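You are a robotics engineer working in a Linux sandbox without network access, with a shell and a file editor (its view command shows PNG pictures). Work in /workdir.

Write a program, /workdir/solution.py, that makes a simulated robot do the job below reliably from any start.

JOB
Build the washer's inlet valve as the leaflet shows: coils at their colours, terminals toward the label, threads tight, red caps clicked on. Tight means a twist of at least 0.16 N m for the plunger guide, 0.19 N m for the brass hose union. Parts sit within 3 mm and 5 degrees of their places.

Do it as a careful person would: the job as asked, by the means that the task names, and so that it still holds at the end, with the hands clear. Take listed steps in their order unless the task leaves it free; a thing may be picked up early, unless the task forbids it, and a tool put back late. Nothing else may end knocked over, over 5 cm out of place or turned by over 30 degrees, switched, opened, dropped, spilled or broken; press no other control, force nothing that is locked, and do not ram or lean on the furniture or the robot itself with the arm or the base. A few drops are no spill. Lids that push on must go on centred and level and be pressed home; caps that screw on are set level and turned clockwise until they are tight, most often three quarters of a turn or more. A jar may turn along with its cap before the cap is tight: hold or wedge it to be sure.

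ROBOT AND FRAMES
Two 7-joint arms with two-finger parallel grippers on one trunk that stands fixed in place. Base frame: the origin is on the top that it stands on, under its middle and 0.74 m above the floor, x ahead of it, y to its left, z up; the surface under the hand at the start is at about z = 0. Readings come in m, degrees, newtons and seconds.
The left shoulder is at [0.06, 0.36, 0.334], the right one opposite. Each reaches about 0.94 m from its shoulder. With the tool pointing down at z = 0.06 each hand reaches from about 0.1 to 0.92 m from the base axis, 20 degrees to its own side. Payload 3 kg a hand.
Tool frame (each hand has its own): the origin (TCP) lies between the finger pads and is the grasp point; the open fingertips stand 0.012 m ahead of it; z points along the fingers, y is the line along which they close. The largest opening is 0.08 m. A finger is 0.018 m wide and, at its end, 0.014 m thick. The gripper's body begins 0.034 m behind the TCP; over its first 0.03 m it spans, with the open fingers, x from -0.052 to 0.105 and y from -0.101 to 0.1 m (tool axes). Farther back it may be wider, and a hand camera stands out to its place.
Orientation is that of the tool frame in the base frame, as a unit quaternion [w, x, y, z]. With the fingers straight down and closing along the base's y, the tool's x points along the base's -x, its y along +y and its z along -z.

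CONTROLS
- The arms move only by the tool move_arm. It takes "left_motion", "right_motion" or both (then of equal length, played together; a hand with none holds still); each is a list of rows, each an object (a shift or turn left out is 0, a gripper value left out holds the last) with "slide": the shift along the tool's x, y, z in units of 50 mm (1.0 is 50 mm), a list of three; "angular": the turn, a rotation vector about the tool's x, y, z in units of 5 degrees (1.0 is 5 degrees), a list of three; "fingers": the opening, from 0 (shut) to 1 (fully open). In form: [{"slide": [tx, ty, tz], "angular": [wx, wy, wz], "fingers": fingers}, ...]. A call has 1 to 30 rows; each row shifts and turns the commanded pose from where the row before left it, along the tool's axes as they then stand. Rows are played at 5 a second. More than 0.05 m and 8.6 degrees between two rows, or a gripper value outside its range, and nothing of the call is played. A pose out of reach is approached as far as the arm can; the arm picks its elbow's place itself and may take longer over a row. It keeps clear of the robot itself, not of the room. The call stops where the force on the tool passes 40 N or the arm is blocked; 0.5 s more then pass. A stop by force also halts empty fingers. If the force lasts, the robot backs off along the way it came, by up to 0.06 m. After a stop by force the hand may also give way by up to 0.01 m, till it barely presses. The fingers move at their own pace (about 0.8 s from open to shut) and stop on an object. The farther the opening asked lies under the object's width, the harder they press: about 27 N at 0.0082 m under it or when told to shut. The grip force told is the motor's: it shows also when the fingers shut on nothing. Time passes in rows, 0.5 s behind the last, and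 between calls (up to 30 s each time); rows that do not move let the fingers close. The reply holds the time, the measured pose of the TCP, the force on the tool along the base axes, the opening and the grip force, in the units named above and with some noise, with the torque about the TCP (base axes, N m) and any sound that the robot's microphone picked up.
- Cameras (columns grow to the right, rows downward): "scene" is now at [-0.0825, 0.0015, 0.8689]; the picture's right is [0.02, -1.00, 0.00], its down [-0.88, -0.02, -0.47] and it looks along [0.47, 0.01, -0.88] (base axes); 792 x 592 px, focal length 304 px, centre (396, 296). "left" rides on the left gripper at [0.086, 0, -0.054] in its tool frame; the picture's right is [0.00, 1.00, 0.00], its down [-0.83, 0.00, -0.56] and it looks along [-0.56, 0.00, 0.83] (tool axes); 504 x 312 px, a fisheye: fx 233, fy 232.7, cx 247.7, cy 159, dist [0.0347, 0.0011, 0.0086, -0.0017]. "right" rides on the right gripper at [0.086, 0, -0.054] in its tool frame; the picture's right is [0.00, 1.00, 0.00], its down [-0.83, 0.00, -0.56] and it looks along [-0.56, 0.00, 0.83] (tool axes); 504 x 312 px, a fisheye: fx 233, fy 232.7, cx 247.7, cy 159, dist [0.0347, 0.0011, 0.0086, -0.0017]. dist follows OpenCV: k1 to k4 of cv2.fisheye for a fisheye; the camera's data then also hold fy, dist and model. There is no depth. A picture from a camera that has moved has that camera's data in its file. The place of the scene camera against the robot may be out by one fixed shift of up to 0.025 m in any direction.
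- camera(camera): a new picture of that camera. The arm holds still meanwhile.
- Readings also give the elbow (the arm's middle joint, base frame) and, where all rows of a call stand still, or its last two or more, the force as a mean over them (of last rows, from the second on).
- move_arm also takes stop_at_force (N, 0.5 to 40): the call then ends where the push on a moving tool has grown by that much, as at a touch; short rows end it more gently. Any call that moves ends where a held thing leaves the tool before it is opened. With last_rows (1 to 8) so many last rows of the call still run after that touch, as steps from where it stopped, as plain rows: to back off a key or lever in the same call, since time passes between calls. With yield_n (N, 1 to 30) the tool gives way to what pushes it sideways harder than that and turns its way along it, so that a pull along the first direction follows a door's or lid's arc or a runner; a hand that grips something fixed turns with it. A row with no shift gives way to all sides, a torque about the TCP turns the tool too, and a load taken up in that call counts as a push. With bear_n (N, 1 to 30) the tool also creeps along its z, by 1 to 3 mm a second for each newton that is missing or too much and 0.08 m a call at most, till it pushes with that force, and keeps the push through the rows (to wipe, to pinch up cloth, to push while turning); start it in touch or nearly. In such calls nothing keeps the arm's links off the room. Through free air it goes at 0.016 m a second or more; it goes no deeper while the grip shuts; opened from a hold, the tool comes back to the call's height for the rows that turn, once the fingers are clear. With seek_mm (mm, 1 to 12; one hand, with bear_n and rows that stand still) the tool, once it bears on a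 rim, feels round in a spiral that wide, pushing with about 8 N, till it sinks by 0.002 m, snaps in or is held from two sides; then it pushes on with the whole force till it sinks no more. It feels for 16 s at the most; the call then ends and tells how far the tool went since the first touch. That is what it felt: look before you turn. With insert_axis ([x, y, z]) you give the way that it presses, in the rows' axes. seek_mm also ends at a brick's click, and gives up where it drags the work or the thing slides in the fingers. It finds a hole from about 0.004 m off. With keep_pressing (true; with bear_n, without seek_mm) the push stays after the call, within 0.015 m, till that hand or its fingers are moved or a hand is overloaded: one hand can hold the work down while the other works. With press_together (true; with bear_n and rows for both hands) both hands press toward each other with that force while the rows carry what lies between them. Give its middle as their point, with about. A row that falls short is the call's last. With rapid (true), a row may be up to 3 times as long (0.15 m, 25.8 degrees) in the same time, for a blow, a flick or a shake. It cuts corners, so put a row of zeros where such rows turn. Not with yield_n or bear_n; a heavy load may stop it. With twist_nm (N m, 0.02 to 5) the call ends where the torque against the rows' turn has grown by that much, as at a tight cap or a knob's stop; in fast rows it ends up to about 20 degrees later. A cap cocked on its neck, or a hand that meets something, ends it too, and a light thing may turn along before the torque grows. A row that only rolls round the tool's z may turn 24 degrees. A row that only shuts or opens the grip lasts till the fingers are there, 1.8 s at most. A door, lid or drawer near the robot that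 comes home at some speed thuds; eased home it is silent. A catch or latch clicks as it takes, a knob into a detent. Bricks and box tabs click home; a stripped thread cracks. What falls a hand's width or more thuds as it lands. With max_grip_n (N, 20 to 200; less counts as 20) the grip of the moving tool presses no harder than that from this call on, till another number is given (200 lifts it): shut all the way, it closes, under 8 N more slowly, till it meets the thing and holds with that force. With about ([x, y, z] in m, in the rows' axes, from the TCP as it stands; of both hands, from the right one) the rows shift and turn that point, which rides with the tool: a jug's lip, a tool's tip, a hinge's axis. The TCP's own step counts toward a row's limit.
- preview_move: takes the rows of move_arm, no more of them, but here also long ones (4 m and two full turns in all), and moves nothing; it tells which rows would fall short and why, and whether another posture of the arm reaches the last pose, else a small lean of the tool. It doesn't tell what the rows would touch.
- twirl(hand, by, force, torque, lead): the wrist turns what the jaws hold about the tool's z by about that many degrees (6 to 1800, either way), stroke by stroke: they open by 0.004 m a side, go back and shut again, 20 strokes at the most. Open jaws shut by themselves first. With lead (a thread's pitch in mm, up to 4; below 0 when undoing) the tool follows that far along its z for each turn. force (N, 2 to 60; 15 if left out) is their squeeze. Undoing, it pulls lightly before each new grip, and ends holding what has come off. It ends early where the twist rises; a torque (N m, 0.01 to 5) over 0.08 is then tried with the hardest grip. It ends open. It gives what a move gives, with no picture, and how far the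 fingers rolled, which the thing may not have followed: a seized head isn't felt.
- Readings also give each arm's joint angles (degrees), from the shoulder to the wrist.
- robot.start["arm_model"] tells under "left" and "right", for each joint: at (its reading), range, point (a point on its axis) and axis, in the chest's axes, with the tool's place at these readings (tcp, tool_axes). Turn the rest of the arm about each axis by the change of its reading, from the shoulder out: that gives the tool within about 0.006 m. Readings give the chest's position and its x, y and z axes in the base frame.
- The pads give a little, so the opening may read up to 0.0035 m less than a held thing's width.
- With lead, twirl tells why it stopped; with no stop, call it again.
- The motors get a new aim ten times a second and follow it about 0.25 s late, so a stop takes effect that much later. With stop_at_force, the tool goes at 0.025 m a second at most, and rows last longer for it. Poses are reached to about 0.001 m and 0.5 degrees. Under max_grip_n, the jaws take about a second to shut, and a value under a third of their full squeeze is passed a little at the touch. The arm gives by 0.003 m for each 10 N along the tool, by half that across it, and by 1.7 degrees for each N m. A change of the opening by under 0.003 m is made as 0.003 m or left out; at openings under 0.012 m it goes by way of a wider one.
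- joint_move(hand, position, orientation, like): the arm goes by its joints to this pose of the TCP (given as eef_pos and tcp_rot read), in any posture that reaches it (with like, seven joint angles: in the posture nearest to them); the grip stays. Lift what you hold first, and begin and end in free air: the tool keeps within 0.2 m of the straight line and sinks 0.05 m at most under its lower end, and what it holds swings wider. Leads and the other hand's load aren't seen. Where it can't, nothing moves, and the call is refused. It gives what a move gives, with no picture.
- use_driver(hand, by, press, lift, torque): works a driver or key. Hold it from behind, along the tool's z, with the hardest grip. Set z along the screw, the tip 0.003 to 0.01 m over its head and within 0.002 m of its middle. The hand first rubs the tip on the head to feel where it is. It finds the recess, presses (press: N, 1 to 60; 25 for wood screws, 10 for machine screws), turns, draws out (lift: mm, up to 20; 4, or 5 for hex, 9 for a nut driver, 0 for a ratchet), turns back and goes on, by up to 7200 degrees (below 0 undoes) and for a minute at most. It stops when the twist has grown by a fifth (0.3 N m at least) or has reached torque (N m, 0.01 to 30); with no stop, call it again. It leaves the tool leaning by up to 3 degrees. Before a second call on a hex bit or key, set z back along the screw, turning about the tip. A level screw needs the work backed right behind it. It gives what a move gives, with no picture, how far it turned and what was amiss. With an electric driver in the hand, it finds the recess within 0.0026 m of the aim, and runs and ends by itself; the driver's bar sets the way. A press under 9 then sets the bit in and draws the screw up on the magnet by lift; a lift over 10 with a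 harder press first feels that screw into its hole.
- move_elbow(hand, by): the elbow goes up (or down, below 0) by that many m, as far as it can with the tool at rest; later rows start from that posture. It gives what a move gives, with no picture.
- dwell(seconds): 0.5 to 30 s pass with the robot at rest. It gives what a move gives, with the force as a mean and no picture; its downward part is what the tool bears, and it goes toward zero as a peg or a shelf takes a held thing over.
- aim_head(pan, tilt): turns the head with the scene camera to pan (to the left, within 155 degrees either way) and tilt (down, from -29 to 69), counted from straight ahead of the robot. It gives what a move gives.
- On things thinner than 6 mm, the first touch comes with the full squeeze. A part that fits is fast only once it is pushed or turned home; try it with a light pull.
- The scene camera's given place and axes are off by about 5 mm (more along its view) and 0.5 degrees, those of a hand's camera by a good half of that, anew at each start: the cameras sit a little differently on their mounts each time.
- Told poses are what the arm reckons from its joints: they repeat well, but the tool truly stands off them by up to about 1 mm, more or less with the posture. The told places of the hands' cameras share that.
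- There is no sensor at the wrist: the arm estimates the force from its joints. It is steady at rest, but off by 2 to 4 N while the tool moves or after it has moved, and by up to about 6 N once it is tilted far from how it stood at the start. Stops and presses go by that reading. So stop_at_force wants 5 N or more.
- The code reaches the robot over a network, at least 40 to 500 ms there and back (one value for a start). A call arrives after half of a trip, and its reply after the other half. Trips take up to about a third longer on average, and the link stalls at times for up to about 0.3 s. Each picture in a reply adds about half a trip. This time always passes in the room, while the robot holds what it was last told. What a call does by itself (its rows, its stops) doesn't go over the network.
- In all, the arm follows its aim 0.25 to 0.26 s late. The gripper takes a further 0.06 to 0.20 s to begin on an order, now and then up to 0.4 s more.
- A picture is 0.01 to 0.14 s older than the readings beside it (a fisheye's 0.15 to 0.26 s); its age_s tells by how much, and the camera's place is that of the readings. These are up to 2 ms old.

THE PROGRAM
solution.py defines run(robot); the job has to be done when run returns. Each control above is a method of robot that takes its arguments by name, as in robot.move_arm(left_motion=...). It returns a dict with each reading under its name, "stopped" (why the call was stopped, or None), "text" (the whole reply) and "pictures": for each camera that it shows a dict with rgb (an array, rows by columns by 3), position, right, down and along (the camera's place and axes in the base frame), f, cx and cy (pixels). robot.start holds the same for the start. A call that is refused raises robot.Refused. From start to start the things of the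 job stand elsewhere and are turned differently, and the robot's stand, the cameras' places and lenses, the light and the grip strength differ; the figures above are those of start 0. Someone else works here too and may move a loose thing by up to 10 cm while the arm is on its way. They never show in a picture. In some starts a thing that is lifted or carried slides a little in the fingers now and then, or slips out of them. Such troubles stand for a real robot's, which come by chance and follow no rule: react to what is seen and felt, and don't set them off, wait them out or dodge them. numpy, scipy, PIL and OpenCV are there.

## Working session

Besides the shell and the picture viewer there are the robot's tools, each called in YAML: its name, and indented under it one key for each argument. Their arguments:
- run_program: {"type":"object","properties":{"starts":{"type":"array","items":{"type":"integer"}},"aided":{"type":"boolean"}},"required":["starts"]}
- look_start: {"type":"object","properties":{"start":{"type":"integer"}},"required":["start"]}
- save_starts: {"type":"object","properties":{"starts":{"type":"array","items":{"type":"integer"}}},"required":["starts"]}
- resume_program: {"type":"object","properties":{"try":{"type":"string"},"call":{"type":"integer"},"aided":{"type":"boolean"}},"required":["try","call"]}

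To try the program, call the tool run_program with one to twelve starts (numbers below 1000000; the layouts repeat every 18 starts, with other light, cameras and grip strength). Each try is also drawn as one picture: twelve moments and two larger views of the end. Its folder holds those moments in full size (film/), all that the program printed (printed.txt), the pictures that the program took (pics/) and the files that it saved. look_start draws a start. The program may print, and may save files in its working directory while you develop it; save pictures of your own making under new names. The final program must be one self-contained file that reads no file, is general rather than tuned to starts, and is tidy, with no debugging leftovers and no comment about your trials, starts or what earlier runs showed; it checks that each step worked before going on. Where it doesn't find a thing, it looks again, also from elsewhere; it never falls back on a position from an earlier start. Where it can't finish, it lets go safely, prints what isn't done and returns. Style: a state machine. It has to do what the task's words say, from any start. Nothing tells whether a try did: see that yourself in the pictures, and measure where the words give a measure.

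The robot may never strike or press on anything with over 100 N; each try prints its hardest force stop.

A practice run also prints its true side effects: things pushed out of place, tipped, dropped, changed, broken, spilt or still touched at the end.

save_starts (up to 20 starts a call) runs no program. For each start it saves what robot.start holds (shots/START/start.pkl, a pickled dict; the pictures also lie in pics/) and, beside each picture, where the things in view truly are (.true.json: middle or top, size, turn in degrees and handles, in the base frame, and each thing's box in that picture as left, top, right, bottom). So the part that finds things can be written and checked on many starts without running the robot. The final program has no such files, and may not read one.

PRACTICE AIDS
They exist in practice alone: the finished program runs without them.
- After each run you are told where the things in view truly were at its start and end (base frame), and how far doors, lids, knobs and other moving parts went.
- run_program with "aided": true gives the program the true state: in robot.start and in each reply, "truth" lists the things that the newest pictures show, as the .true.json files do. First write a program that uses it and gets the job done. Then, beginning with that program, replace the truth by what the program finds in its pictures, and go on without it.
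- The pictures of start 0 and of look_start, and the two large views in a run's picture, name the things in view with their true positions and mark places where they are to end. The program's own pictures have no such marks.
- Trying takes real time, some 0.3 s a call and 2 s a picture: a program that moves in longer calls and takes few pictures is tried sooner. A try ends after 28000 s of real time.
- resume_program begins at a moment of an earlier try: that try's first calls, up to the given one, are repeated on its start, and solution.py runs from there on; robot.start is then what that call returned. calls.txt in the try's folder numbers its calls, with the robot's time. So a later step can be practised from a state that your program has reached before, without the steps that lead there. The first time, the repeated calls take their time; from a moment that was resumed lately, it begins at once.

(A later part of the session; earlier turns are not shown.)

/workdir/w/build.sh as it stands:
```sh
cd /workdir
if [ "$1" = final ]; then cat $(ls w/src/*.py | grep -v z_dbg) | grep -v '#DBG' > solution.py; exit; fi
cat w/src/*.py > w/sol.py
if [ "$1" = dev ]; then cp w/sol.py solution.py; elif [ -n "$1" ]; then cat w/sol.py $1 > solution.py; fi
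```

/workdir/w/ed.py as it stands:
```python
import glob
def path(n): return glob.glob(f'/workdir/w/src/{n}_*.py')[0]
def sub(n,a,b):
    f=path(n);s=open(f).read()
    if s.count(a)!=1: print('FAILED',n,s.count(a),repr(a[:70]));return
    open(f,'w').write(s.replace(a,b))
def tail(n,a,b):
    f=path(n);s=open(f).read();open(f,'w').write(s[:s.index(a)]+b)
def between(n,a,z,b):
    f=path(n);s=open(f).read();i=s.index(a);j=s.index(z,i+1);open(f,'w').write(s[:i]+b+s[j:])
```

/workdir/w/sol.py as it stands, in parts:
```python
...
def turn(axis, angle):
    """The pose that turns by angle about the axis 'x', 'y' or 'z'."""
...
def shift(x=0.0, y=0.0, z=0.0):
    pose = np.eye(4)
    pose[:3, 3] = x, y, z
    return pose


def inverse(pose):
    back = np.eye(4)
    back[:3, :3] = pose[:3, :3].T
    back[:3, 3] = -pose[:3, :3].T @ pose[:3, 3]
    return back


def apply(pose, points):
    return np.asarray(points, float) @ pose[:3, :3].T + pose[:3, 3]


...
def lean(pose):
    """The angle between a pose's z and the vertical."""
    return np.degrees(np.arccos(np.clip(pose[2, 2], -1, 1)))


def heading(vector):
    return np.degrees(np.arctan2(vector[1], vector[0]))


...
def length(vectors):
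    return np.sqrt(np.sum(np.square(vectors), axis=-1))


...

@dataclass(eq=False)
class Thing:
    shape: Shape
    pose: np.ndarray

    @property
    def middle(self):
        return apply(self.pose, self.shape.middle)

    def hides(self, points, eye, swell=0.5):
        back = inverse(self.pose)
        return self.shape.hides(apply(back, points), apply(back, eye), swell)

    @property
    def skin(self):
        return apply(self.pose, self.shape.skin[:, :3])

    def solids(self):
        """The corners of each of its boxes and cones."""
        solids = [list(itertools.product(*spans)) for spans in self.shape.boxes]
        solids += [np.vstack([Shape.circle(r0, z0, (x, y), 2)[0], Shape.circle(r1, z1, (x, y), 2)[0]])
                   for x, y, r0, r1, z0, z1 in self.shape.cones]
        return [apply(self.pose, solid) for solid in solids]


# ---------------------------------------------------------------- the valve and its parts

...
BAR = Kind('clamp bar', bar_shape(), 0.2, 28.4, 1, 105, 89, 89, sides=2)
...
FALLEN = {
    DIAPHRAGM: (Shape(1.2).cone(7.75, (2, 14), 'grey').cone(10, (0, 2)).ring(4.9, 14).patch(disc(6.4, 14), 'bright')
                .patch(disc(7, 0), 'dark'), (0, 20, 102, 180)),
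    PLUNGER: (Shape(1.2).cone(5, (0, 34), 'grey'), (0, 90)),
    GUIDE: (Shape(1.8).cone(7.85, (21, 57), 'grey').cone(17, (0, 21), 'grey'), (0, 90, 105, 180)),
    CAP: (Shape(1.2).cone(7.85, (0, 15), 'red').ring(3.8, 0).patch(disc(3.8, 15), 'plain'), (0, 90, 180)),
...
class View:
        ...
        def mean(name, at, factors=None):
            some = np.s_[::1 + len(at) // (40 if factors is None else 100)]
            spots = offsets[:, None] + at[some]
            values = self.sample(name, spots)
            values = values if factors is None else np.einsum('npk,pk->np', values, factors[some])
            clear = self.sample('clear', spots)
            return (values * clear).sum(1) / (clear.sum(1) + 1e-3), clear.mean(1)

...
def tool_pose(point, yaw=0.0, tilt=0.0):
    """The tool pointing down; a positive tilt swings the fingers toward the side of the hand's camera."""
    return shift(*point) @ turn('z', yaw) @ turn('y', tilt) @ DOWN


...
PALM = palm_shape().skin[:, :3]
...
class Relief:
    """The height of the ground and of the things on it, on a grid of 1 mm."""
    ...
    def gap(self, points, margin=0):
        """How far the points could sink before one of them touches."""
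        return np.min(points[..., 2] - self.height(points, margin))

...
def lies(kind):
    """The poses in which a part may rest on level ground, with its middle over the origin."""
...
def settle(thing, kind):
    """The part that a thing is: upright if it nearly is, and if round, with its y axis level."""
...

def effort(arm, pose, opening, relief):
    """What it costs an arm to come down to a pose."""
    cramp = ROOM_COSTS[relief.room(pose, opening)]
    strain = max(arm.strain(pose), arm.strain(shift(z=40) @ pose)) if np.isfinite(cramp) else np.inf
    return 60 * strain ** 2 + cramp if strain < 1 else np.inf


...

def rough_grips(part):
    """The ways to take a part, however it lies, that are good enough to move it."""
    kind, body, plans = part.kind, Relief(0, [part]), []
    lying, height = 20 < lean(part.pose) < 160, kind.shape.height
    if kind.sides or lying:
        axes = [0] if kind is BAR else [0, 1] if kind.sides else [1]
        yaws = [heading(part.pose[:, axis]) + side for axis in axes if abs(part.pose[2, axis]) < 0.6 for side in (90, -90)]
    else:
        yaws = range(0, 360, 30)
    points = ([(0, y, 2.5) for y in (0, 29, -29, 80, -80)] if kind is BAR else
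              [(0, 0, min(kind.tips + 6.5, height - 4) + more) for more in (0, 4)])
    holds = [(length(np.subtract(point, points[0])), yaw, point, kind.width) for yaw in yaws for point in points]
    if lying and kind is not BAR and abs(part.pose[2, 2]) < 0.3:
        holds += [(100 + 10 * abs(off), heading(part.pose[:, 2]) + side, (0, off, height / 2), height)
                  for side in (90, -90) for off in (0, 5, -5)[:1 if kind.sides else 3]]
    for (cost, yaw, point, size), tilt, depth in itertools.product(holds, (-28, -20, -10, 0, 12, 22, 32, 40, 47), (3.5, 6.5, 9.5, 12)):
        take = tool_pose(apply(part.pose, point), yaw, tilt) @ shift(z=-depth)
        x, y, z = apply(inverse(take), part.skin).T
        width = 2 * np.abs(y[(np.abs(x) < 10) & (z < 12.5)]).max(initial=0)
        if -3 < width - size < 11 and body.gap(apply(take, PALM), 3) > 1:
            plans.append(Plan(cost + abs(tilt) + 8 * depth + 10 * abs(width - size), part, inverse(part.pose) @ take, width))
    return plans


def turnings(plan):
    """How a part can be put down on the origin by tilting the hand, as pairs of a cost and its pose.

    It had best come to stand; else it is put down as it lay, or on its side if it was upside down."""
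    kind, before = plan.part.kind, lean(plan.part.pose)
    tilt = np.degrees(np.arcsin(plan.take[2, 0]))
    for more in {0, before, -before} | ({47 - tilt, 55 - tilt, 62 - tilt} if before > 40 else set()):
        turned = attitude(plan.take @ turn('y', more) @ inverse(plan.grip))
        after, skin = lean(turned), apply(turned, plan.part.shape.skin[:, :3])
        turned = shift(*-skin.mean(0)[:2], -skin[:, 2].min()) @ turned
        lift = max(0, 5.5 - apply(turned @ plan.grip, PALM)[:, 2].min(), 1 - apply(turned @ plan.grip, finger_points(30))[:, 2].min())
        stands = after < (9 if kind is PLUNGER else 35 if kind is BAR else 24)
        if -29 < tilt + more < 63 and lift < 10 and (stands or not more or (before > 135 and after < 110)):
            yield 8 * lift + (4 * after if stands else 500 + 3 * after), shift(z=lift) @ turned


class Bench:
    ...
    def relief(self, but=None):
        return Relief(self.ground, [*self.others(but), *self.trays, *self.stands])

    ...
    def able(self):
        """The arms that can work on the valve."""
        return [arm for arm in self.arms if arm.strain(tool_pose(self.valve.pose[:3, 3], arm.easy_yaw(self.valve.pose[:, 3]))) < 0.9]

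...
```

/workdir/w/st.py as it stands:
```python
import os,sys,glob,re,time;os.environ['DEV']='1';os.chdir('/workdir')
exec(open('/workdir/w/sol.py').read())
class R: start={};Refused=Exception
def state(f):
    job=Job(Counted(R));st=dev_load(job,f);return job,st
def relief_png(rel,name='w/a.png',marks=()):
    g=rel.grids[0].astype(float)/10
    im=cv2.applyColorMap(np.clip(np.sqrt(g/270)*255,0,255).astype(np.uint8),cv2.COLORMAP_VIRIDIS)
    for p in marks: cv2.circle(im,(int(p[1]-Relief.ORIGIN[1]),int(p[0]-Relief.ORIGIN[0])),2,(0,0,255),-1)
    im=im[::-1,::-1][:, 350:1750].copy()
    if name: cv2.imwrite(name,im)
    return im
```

View /workdir/w/a.png

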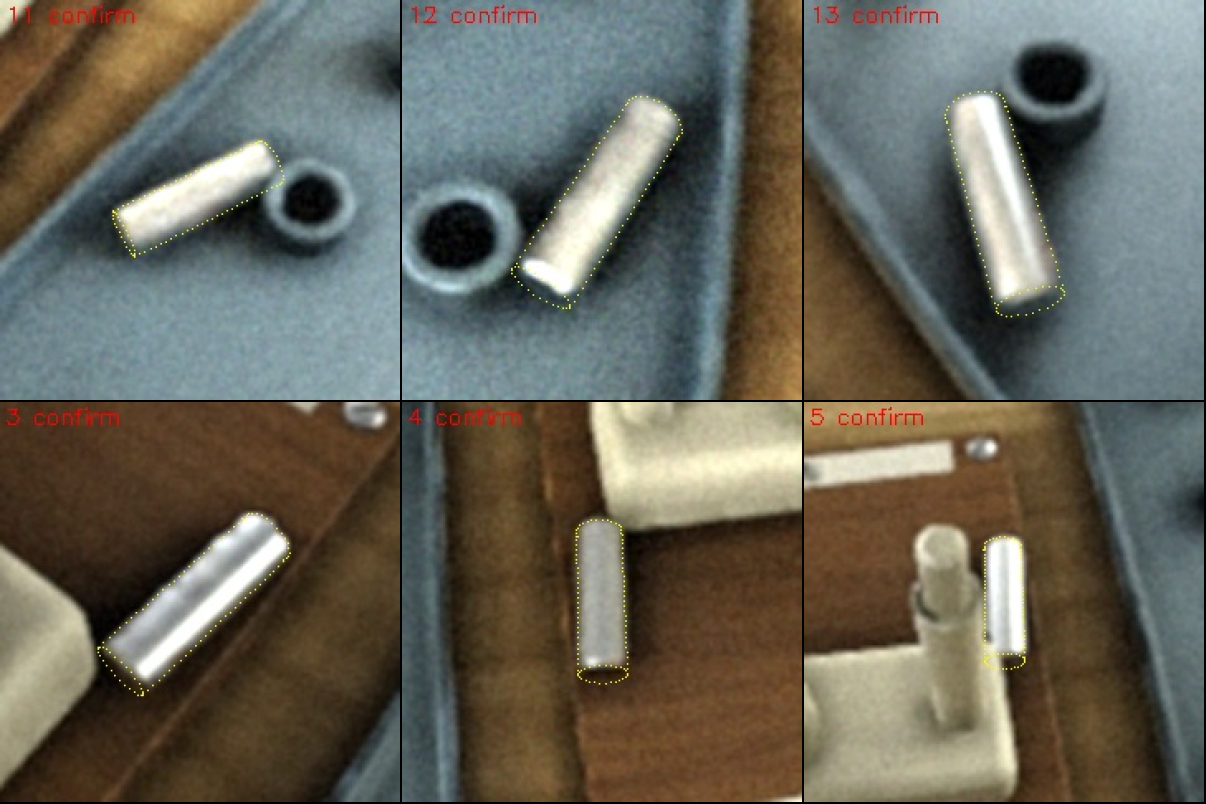

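```bash
cd /workdir/w; python3 - <<'E'
from ed import *
between('h','@dataclass(eq=False)\nclass Plan:','def effort(','''@dataclass(eq=False)
class Plan:
    """A way to take a part to a target, which may be a place on the valve.

    grip is the tool's pose in the part's frame, width the part's between the fingers, play what the open fingers leave
    on each side of it, and aside the hand's offset before it shuts."""
    cost: float
    part: Part
    grip: np.ndarray
    width: float
    aside: float = 0
    play: float = 5
    arm: Arm = None
    target: np.ndarray = None
    place: Part = None

    @property
    def opening(self):
        return self.width + 2 * (self.play + abs(self.aside))

    @property
    def take(self):
        return self.part.pose @ self.grip @ shift(y=self.aside)


''')
between('h','def rough_grips(part):','def turnings(plan):','''def rough_grips(part):
    """The ways to take a part, however it lies, that are good enough to move it."""
    kind, body, plans = part.kind, Relief(0, [part]), []
    lying, height = 20 < lean(part.pose) < 160, kind.shape.height
    if kind.sides or lying:
        axes = [0] if kind is BAR else [0, 1] if kind.sides else [1]
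        yaws = [heading(part.pose[:, axis]) + side for axis in axes if abs(part.pose[2, axis]) < 0.6 for side in (90, -90)]
    else:
        yaws = range(0, 360, 30)
    top = min(kind.tips + 6.5, height - 4)
    points = ([(0, y, 2.5) for y in (0, 29, -29, 80, -80)] if kind is BAR else
              [(0, 0, z) for z in (top, top + 3, *(np.arange(-3, height + 6, 6) if lying and not kind.sides else ()))])
    holds = [(4 * length(np.subtract(point, points[0])) ** 0.75, yaw, point, kind.width) for yaw in yaws for point in points]
    if lying and kind is not BAR and abs(part.pose[2, 2]) < 0.3:
        holds += [(100 + 10 * abs(off), heading(part.pose[:, 2]) + side, (0, off, height / 2), height)
                  for side in (90, -90) for off in (0, 5, -5)[:1 if kind.sides else 3]]
    for (cost, yaw, point, size), tilt, depth in itertools.product(holds, (-28, -20, -10, 0, 12, 22, 32, 40, 47), (3.5, 6.5, 9.5, 12)):
        take = tool_pose(apply(part.pose, point), yaw, tilt) @ shift(z=-depth)
        x, y, z = apply(inverse(take), part.skin).T
        width = 2 * np.abs(y[(np.abs(x) < 10) & (z < 12.5)]).max(initial=0)
        if size - 3 < width < 62 and body.gap(apply(take, PALM), 3) > 1:
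            cost += abs(tilt) + 8 * depth + 10 * min(abs(width - size), 12)
            plans += [Plan(cost + more, part, inverse(part.pose) @ take, width, play=play) for more, play in ((0, 5), (100, 1.5))]
    return plans


''')
E
cat > t33.py <<'E'
exec(open('/workdir/w/st.py').read())
J,_=state(sys.argv[1]);b=J.bench
b.loose=[p for p in b.loose if p.kind is not BAR]
rng=np.random.default_rng(1)
def sample(k,old,rel):
    while 1:
        s=rng.uniform(0,1);c=old.pose[:3,3]*(1-s)+b.valve.pose[:3,3]*s+np.r_[rng.normal(0,30,2),0];c[2]=rel.height(c)
        if c[2]>12.5: continue
        pose=shift(*c)@turn('z',rng.uniform(0,360))@min(lies(k),key=lambda q:abs(lean(q)-98))
        t=Thing(FALLEN[k][0],pose)
        ok=lambda t: rel.gap(t.skin)>-0.3 and rel.height(t.skin).min()==c[2]
        if not ok(t): continue
        if rng.uniform()<0.6:
            for i in range(60):
                u=Thing(t.shape,shift(*t.pose[:2,1])@t.pose)
                if not ok(u): break
                t=u
        return settle(t,k)
if __name__=='__main__':
  for name in sys.argv[2:]:
    old=[p for p in b.loose if p.kind.name==name][0];k=old.kind;b.loose.remove(old);rel=b.relief();res=[];t0=time.time()
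    for i in range(40):
        part=sample(k,old,rel);ways=rough_grips(part)
        f=lambda ws:any(np.isfinite(effort(a,w.take,w.opening,rel)) for w in ws for a in b.able())
        res.append((f([w for w in ways if w.play==5]),f(ways)))
    print(name,len(ways),np.mean(res,0).round(2).tolist(),f'{time.time()-t0:.0f}s',flush=True);b.loose.append(old)
E
cd ..; bash w/build.sh; (timeout 300 python3 w/t33.py runs/043_start24/st_4[5-9].pkl plunger "red cap" diaphragm > w/m1.txt 2>&1 &); timeout 300 python3 w/t33.py runs/043_start24/st_4[5-9].pkl strainer "plunger guide" "flow limiter"; sleep 10; cat w/m1.txt
```

```text
Traceback (most recent call last):
  File "/workdir/w/t33.py", line 2, in <module>
    J,_=state(sys.argv[1]);b=J.bench
        ~~~~~^^^^^^^^^^^^^
  File "<string>", line 5, in state
  File "<string>", line 1944, in dev_load
FileNotFoundError: [Errno 2] No such file or directory: 'runs/043_start24/st_4[5-9].pkl'Traceback (most recent call last):
  File "/workdir/w/t33.py", line 2, in <module>
    J,_=state(sys.argv[1]);b=J.bench
        ~~~~~^^^^^^^^^^^^^
  File "<string>", line 5, in state
  File "<string>", line 1944, in dev_load
FileNotFoundError: [Errno 2] No such file or directory: 'runs/043_start24/st_4[5-9].pkl'
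```

```bash
cd /workdir; wc -l w/src/*.py; cat w/build.sh; cat w/src/a_head.py w/src/b_shape.py w/src/c_models.py
```

```text
   80 w/src/a_head.py
  164 w/src/b_shape.py
  135 w/src/c_models.py
  290 w/src/d_view.py
   86 w/src/e_room.py
  177 w/src/f_arm.py
  118 w/src/g_find.py
  318 w/src/h_bench.py
  514 w/src/i_job.py
   68 w/src/z_dbg.py
 1950 total
cd /workdir
if [ "$1" = final ]; then cat $(ls w/src/*.py | grep -v z_dbg) | grep -v '#DBG' > solution.py; exit; fi
cat w/src/*.py > w/sol.py
if [ "$1" = dev ]; then cp w/sol.py solution.py; elif [ -n "$1" ]; then cat w/sol.py $1 > solution.py; fi
"""Builds the washer's inlet valve. Lengths are in mm, angles in degrees, poses are 4 x 4 matrices."""
import contextlib
import copy
import functools
import itertools
from dataclasses import dataclass, replace
from enum import Enum, auto

import cv2
import numpy as np
from scipy.optimize import linear_sum_assignment
from scipy.spatial.transform import Rotation

UP = np.array([0.0, 0.0, 1.0])


# ---------------------------------------------------------------- poses

def turn(axis, angle):
    """The pose that turns by angle about the axis 'x', 'y' or 'z'."""
    i, j = {'x': (1, 2), 'y': (2, 0), 'z': (0, 1)}[axis]
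    pose = np.eye(4)
    pose[i, i] = pose[j, j] = np.cos(np.radians(angle))
    pose[j, i] = np.sin(np.radians(angle))
    pose[i, j] = -pose[j, i]
    return pose


def shift(x=0.0, y=0.0, z=0.0):
    pose = np.eye(4)
    pose[:3, 3] = x, y, z
    return pose


def inverse(pose):
    back = np.eye(4)
    back[:3, :3] = pose[:3, :3].T
    back[:3, 3] = -pose[:3, :3].T @ pose[:3, 3]
    return back


def apply(pose, points):
    return np.asarray(points, float) @ pose[:3, :3].T + pose[:3, 3]


def nudge(step):
    """The pose of a shift step[:3] and a rotation vector step[3:]."""
    pose = shift(*step[:3])
    pose[:3, :3] = Rotation.from_rotvec(np.radians(step[3:])).as_matrix()
    return pose


def rotation_vector(pose):
    return np.degrees(Rotation.from_matrix(pose[:3, :3]).as_rotvec())


def attitude(pose):
    return shift(*-pose[:3, 3]) @ pose


def lean(pose):
    """The angle between a pose's z and the vertical."""
    return np.degrees(np.arccos(np.clip(pose[2, 2], -1, 1)))


def heading(vector):
    return np.degrees(np.arctan2(vector[1], vector[0]))


def wrap(angle):
    return (angle + 180) % 360 - 180


def length(vectors):
    return np.sqrt(np.sum(np.square(vectors), axis=-1))


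def apart(a, b):
    """The level distance between two poses."""
    return length(a[:2, 3] - b[:2, 3])


# ---------------------------------------------------------------- shapes

class Shape:
    """A rigid body made of cones and boxes, with the edges and paints that a camera sees of it."""

    def __init__(self, spacing=1.5):
        self.spacing = spacing
        self.cones, self.boxes, self.paints = [], [], []
        self.edges = np.zeros((0, 7))     # point, tangent, number of its curve
        self.skin = np.zeros((0, 4))      # point, number of its paint or -1

    def _edge(self, points, tangents):
        number = self.edges[-1, 6] + 1 if len(self.edges) else 0
        rows = np.column_stack([points, np.broadcast_to(tangents, points.shape), np.full(len(points), number)])
        self.edges = np.vstack([self.edges, rows])

    def patch(self, points, paint):
        if paint and paint not in self.paints:
            self.paints.append(paint)
        points = np.reshape(points, (-1, 3))
        number = self.paints.index(paint) if paint else -1
        self.skin = np.vstack([self.skin, np.column_stack([points, np.full(len(points), number)])])
        return self

    @staticmethod
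    def circle(radius, z, at, spacing):
        count = 4 * int(np.ceil(max(radius, 0.1) * np.pi / 2 / spacing))
        angle = (np.arange(count) + 0.5) * 2 * np.pi / count
        cos, sin = np.cos(angle), np.sin(angle)
        return (np.column_stack([at[0] + radius * cos, at[1] + radius * sin, np.full(count, z)]),
                np.column_stack([-sin, cos, 0 * cos]))

    def _between(self, low, high, spacing):
        count = max(1, int(round((high - low) / spacing)))
        return low + (np.arange(count) + 0.5) * (high - low) / count

    def ring(self, radius, z, at=(0, 0), paint=None):
        """A level circular edge, and the paint seen within it."""
        self._edge(*self.circle(radius, z, at, min(self.spacing, radius / 2.5)))
        if paint:
            self.patch(self.circle(radius / 2, z, at, radius / 3)[0], paint)
        return self

    def line(self, start, end):
        start, end = np.array(start, float), np.array(end, float)
        size = length(end - start)
        self._edge(start + np.outer(self._between(0, size, self.spacing), end - start) / size, (end - start) / size)
        return self

    def frame(self, x, y, z, corner=0):
        """A level rectangle of edges, without its rounded corners."""
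        for side in x:
            self.line((side, y[0] + corner, z), (side, y[1] - corner, z))
        for side in y:
            self.line((x[0] + corner, side, z), (x[1] - corner, side, z))
        return self

    def cone(self, radius, z, paint=None, at=(0, 0), rims=(0, 1)):
        """A solid of revolution between two heights; rims names the ends that show as edges."""
        radius = np.broadcast_to(radius, 2).astype(float)
        self.cones.append((*at, *radius, *z))
        for end in rims:
            self.ring(radius[end], z[end], at)
        for height in self._between(*z, 2.5 * self.spacing):
            self.patch(self.circle(np.interp(height, z, radius), height, at, 2.5 * self.spacing)[0], paint)
        for end in (0, 1):
            self.patch(self.circle(radius[end], z[end], at, 2.5 * self.spacing)[0], None)
        return self

    def box(self, x, y, z, paint=None, corner=0, edges='top'):
        """A solid box; edges is None, 'top' or 'all'."""
        spans = np.array([x, y, z], float)
        self.boxes.append(spans)
        if edges:
            self.frame(x, y, z[1], corner)
        if edges == 'all':
            self.frame(x, y, z[0], corner)
            for u, v in itertools.product(x, y):
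                self.line((u, v, z[0] + corner), (u, v, z[1] - corner))
        inner = [self._between(*span, 3 * self.spacing) for span in spans]
        for ends in itertools.product((False, True), repeat=3):
            if any(ends):
                grid = [span if end else steps for span, steps, end in zip(spans, inner, ends)]
                self.patch(list(itertools.product(*grid)), paint if sum(ends) == 1 else None)
        return self

    @property
    def middle(self):
        return (self.skin[:, :3].min(0) + self.skin[:, :3].max(0)) / 2

    def bare(self):
        """The shape without its paints, for a thing whose shine can't be relied on."""
        bare = copy.copy(self)
        bare.paints, bare.skin = [], self.skin * (1, 1, 1, 0) - (0, 0, 0, 1)
        return bare

    @property
    def height(self):
        return self.skin[:, 2].max()

    def outline(self, eye):
        """All edges that may show from eye, the cones' silhouettes among them."""
        rows = [self.edges]
        for number, (x, y, r0, r1, z0, z1) in enumerate(self.cones):
            slope = (r1 - r0) / (z1 - z0)
            away = np.hypot(eye[0] - x, eye[1] - y)
            share = (r0 + slope * (eye[2] - z0)) / max(away, 1e-6)
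            if abs(share) < 1 and z1 - z0 >= 3:
                z = self._between(z0 + 0.5, z1 - 0.5, self.spacing)
                radius = r0 + slope * (z - z0)
                for side in (-1, 1):
                    angle = np.arctan2(eye[1] - y, eye[0] - x) + side * np.arccos(share)
                    cos, sin = np.cos(angle), np.sin(angle)
                    row = np.empty((len(z), 7))
                    row[:, 0], row[:, 1], row[:, 2] = x + radius * cos, y + radius * sin, z
                    row[:, 3:] = slope * cos, slope * sin, 1, -1 - number
                    rows.append(row)
        return np.vstack(rows)

    def hides(self, points, eye, swell=-0.35):
        """Which points lie behind or in the shape, swollen by so much, as seen from eye."""
        ray = eye - points
        ray = np.where(np.abs(ray) < 1e-9, 1e-9, ray)
        hidden = np.zeros(len(points), bool)
        for spans in self.boxes:
            a, b = (spans[:, 0] - swell - points) / ray, (spans[:, 1] + swell - points) / ray
            hidden |= np.maximum(np.minimum(a, b).max(1), 0) < np.minimum(np.maximum(a, b).min(1), 1)
        level = np.sum(ray[:, :2] ** 2, axis=1)
        for x, y, r0, r1, z0, z1 in self.cones:
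            a, b = (z0 - swell - points[:, 2]) / ray[:, 2], (z1 + swell - points[:, 2]) / ray[:, 2]
            first, last = np.maximum(np.minimum(a, b), 0), np.minimum(np.maximum(a, b), 1)
            dx, dy = points[:, 0] - x, points[:, 1] - y
            t = np.clip(-(dx * ray[:, 0] + dy * ray[:, 1]) / level, first, last)
            radius = r0 + (r1 - r0) * (points[:, 2] + t * ray[:, 2] - z0) / (z1 - z0)
            hidden |= (first < last) & (np.hypot(dx + t * ray[:, 0], dy + t * ray[:, 1]) < radius + swell)
        return hidden


@dataclass(eq=False)
class Thing:
    shape: Shape
    pose: np.ndarray

    @property
    def middle(self):
        return apply(self.pose, self.shape.middle)

    def hides(self, points, eye, swell=0.5):
        back = inverse(self.pose)
        return self.shape.hides(apply(back, points), apply(back, eye), swell)

    @property
    def skin(self):
        return apply(self.pose, self.shape.skin[:, :3])

    def solids(self):
        """The corners of each of its boxes and cones."""
        solids = [list(itertools.product(*spans)) for spans in self.shape.boxes]
        solids += [np.vstack([Shape.circle(r0, z0, (x, y), 2)[0], Shape.circle(r1, z1, (x, y), 2)[0]])
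                   for x, y, r0, r1, z0, z1 in self.shape.cones]
        return [apply(self.pose, solid) for solid in solids]


# ---------------------------------------------------------------- the valve and its parts

SEAT_Y = (58.0, 0.0, -58.0)
POST_Y = (102.0, -102.0)
INLET_X = -62.0
TRAY_FLOOR, TRAY_RIM, REST_TOP = 4.0, 13.0, 14.0
PITCH, NUT = 2.0, 34.5
COLOURS = ('blue', 'yellow', 'green')


def disc(radius, z):
    return Shape.circle(radius, z, (0, 0), radius / 2)[0]


def valve_shape():
    """The valve's body on its board: the origin is on the bench under the middle seat, the label lies toward -x."""
    shape = Shape(2.0)
    shape.box((-97, 53), (-125, 125), (0, 11.5), 'dark', corner=5).frame((-97, 53), (-125, 125), 0, 5)
    shape.box((-94, -82.3), (-108.5, 108.5), (11, 12.3), 'light')
    shape.box((-18, 18), (-110, 110), (12, 37), 'light', edges=None)
    shape.box((-60, -18), (-12.5, 12.5), (12, 30), 'light', edges=None)
    shape.cone(13.5, (12, 52), 'light', (INLET_X, 0), rims=(1,)).ring(9.5, 52, (INLET_X, 0))
    for y in SEAT_Y:
        shape.cone(12.7, (37, 50), 'light', (0, y)).ring(11, 50, (0, y))
        shape.box((18, 44), (y - 6, y + 6), (19, 31), edges=None)
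    for y in POST_Y:
        shape.cone(5.6, (37, 89.5), 'light', (0, y)).cone(3.6, (89.5, 105), 'light', (0, y), rims=(1,))
    for x, y in itertools.product((-89.3, 45.2), (-117.4, 117.4)):
        shape.ring(4, 13, (x, y))
    return shape


def coil_shape(colour):
    """The origin is under the bore; the terminals point toward -x."""
    shape = Shape(1.5).box((-18, 18), (-18, 18), (0, 26), edges='all').ring(8.3, 26).patch(disc(14, 26), colour)
    shape.patch(list(itertools.product((18,), (-12, 0, 12), (8, 18))), colour)
    shape.patch(list(itertools.product((-6, 0, 6), (-18, 18), (10, 17))), 'dull')
    shape.box((-23, -18), (-11, 11), (6, 20), 'dark', edges=None)
    for y in (-5, 5):
        shape.box((-31, -23), (y - 0.5, y + 0.5), (11, 16), edges=None).patch([(x, y, 16) for x in (-26, -28, -30)], 'glint')
    return shape


def bar_shape():
    shape = Shape(2.0).box((-14.2, 14.2), (-112.2, 112.2), (0, 5))
    shape.patch(list(itertools.product((-11, 11), range(-105, 106, 10), (5,))), 'bright')
    for y in SEAT_Y:
        shape.ring(8.3, 5, (0, y))
    for y in POST_Y:
        shape.ring(3.8, 5, (0, y))
    return shape


def tray_shape(x, y):
    """A tray that reaches so far from its middle."""
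    shape = Shape(10.0).box((-x, x), (-y, y), (0, TRAY_FLOOR), edges=None)
    for side in (-1, 1):
        shape.box(sorted((side * x, side * (x - 8))), (-y, y), (0, TRAY_RIM), edges=None)
        shape.box((-x, x), sorted((side * y, side * (y - 8))), (0, TRAY_RIM), edges=None)
    return shape


@dataclass(eq=False)
class Kind:
    """How a kind of part looks, is held and goes on. Heights on the valve are those of its foot."""
    name: str
    shape: Shape
    least: float        # the lowest score that it is believed at
    width: float        # between the fingers
    tips: float         # the fingertips' height over its foot
    entry: float        # where it first meets the valve
    rest: float         # where it comes to rest
    home: float         # where it is when fastened
    sides: int = 0      # how many ways round the fingers can take it, 0 if it is round
    squeeze: float = 9  # how far under its width the fingers are told to shut

    @property
    def twins(self):
        return [turn('z', 360 * side / max(self.sides, 1)) for side in range(max(self.sides, 1))]


@dataclass(eq=False)
class Part(Thing):
    kind: Kind

    @property
    def upright(self):
        return lean(self.pose) < 1


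VALVE = valve_shape()
RESTS = Shape().box((-22, 22), (-88, -72), (0, REST_TOP)).box((-22, 22), (72, 88), (0, REST_TOP))
HOLDER = Shape().cone(8.5, (0, 10))

DIAPHRAGM = Kind('diaphragm', Shape(0.8).patch(disc(6.4, 14), 'bright').cone(10, (0, 2), rims=(1,))
                 .cone(7.75, (2, 14), rims=(1,)).ring(4.9, 14, paint='dark'), 0.25, 15.5, 6, 50, 46, 46, squeeze=3)
PLUNGER = Kind('plunger', Shape(0.8).cone(5, (0, 34), rims=(1,)).patch(disc(2.5, 34), 'bright'),
               0.18, 10, 22, 60, 51, 51)
GUIDE = Kind('plunger guide', Shape(1.2).cone(7.85, (21, 57), 'grey').patch(disc(12.5, 21), 'grey')
             .cone(17, (0, 21), 'dark'), 0.16, 15.7, 37, 85, 49, 42)
COILS = {colour: Kind(f'{colour} coil', coil_shape(colour), 0.2, 36, 23, 99, 63, 63, sides=4) for colour in COLOURS}
BAR = Kind('clamp bar', bar_shape(), 0.2, 28.4, 1, 105, 89, 89, sides=2)
CAP = Kind('red cap', Shape(0.8).cone(7.85, (0, 15), 'red').patch(disc(4, 15), 'red'), 0.2, 15.7, 4, 105, 94, 94)
LIMITER = Kind('flow limiter', Shape(0.8).cone(9.2, (0, 25), 'orange').ring(6.7, 25, paint='dark')
               .patch(disc(7.9, 25), 'orange'), 0.25, 18.3, 18.5, 52, 36, 36)
STRAINER = Kind('strainer', Shape(0.8).cone(6, (0, 6), rims=()).cone(9.2, (6, 7.5), rims=(1,))
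                .cone((7.5, 6), (7.5, 21), 'grey', rims=(1,)).patch(disc(3.5, 21), 'bright'), 0.2, 14, 11, 61, 55, 55)
UNION = Kind('hose union', Shape(1.2).cone(17.4, (0, 19), 'brass').cone(13, (19, 39), 'brass', rims=(1,))
             .cone((13, 6.8), (39, 43), 'brass', rims=()).cone(6.7, (43, 56), 'brass', rims=(1,)).ring(4.2, 56),
             0.22, 26, 27, 76, 46, 41)


# How each kind looks from all sides, and the tilts at which it comes to rest when it falls.
FALLEN = {
    DIAPHRAGM: (Shape(1.2).cone(7.75, (2, 14), 'grey').cone(10, (0, 2)).ring(4.9, 14).patch(disc(6.4, 14), 'bright')
                .patch(disc(7, 0), 'dark'), (0, 20, 102, 180)),
    PLUNGER: (Shape(1.2).cone(5, (0, 34), 'grey'), (0, 90)),
    GUIDE: (Shape(1.8).cone(7.85, (21, 57), 'grey').cone(17, (0, 21), 'grey'), (0, 90, 105, 180)),
    CAP: (Shape(1.2).cone(7.85, (0, 15), 'red').ring(3.8, 0).patch(disc(3.8, 15), 'plain'), (0, 90, 180)),
    LIMITER: (Shape(1.2).cone(9.2, (0, 25), 'orange').ring(6.7, 25).patch(disc(6.7, 0), 'plain'), (0, 60, 90, 180)),
    STRAINER: (Shape(1.2).cone((7.5, 6), (7.5, 21), 'grey').cone(9.2, (6, 7.5)).cone(6, (0, 6)), (0, 101, 180)),
    UNION: (UNION.shape, (0, 90, 103)),
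    BAR: (BAR.shape, (0, 25)),
    **{coil: (coil.shape, (0, 90)) for coil in COILS.values()}}


def leaflet(colours):
    """The leaflet's steps, for the colours of the three seats. Each step is a list of parts at their places on the valve."""
    seats, inlet = [(0, y) for y in SEAT_Y], (INLET_X, 0)
    steps = [[(kind, seat) for seat in seats] for kind in (DIAPHRAGM, PLUNGER, GUIDE)]
    steps += [[(COILS[colour], seat) for colour, seat in zip(colours, seats)], [(BAR, (0, 0))], [(CAP, (0, y)) for y in POST_Y]]
    steps += [[(kind, inlet)] for kind in (LIMITER, STRAINER, UNION)]
    return [[Part(kind.shape, shift(*place, kind.home), kind) for kind, place in step] for step in steps]
```

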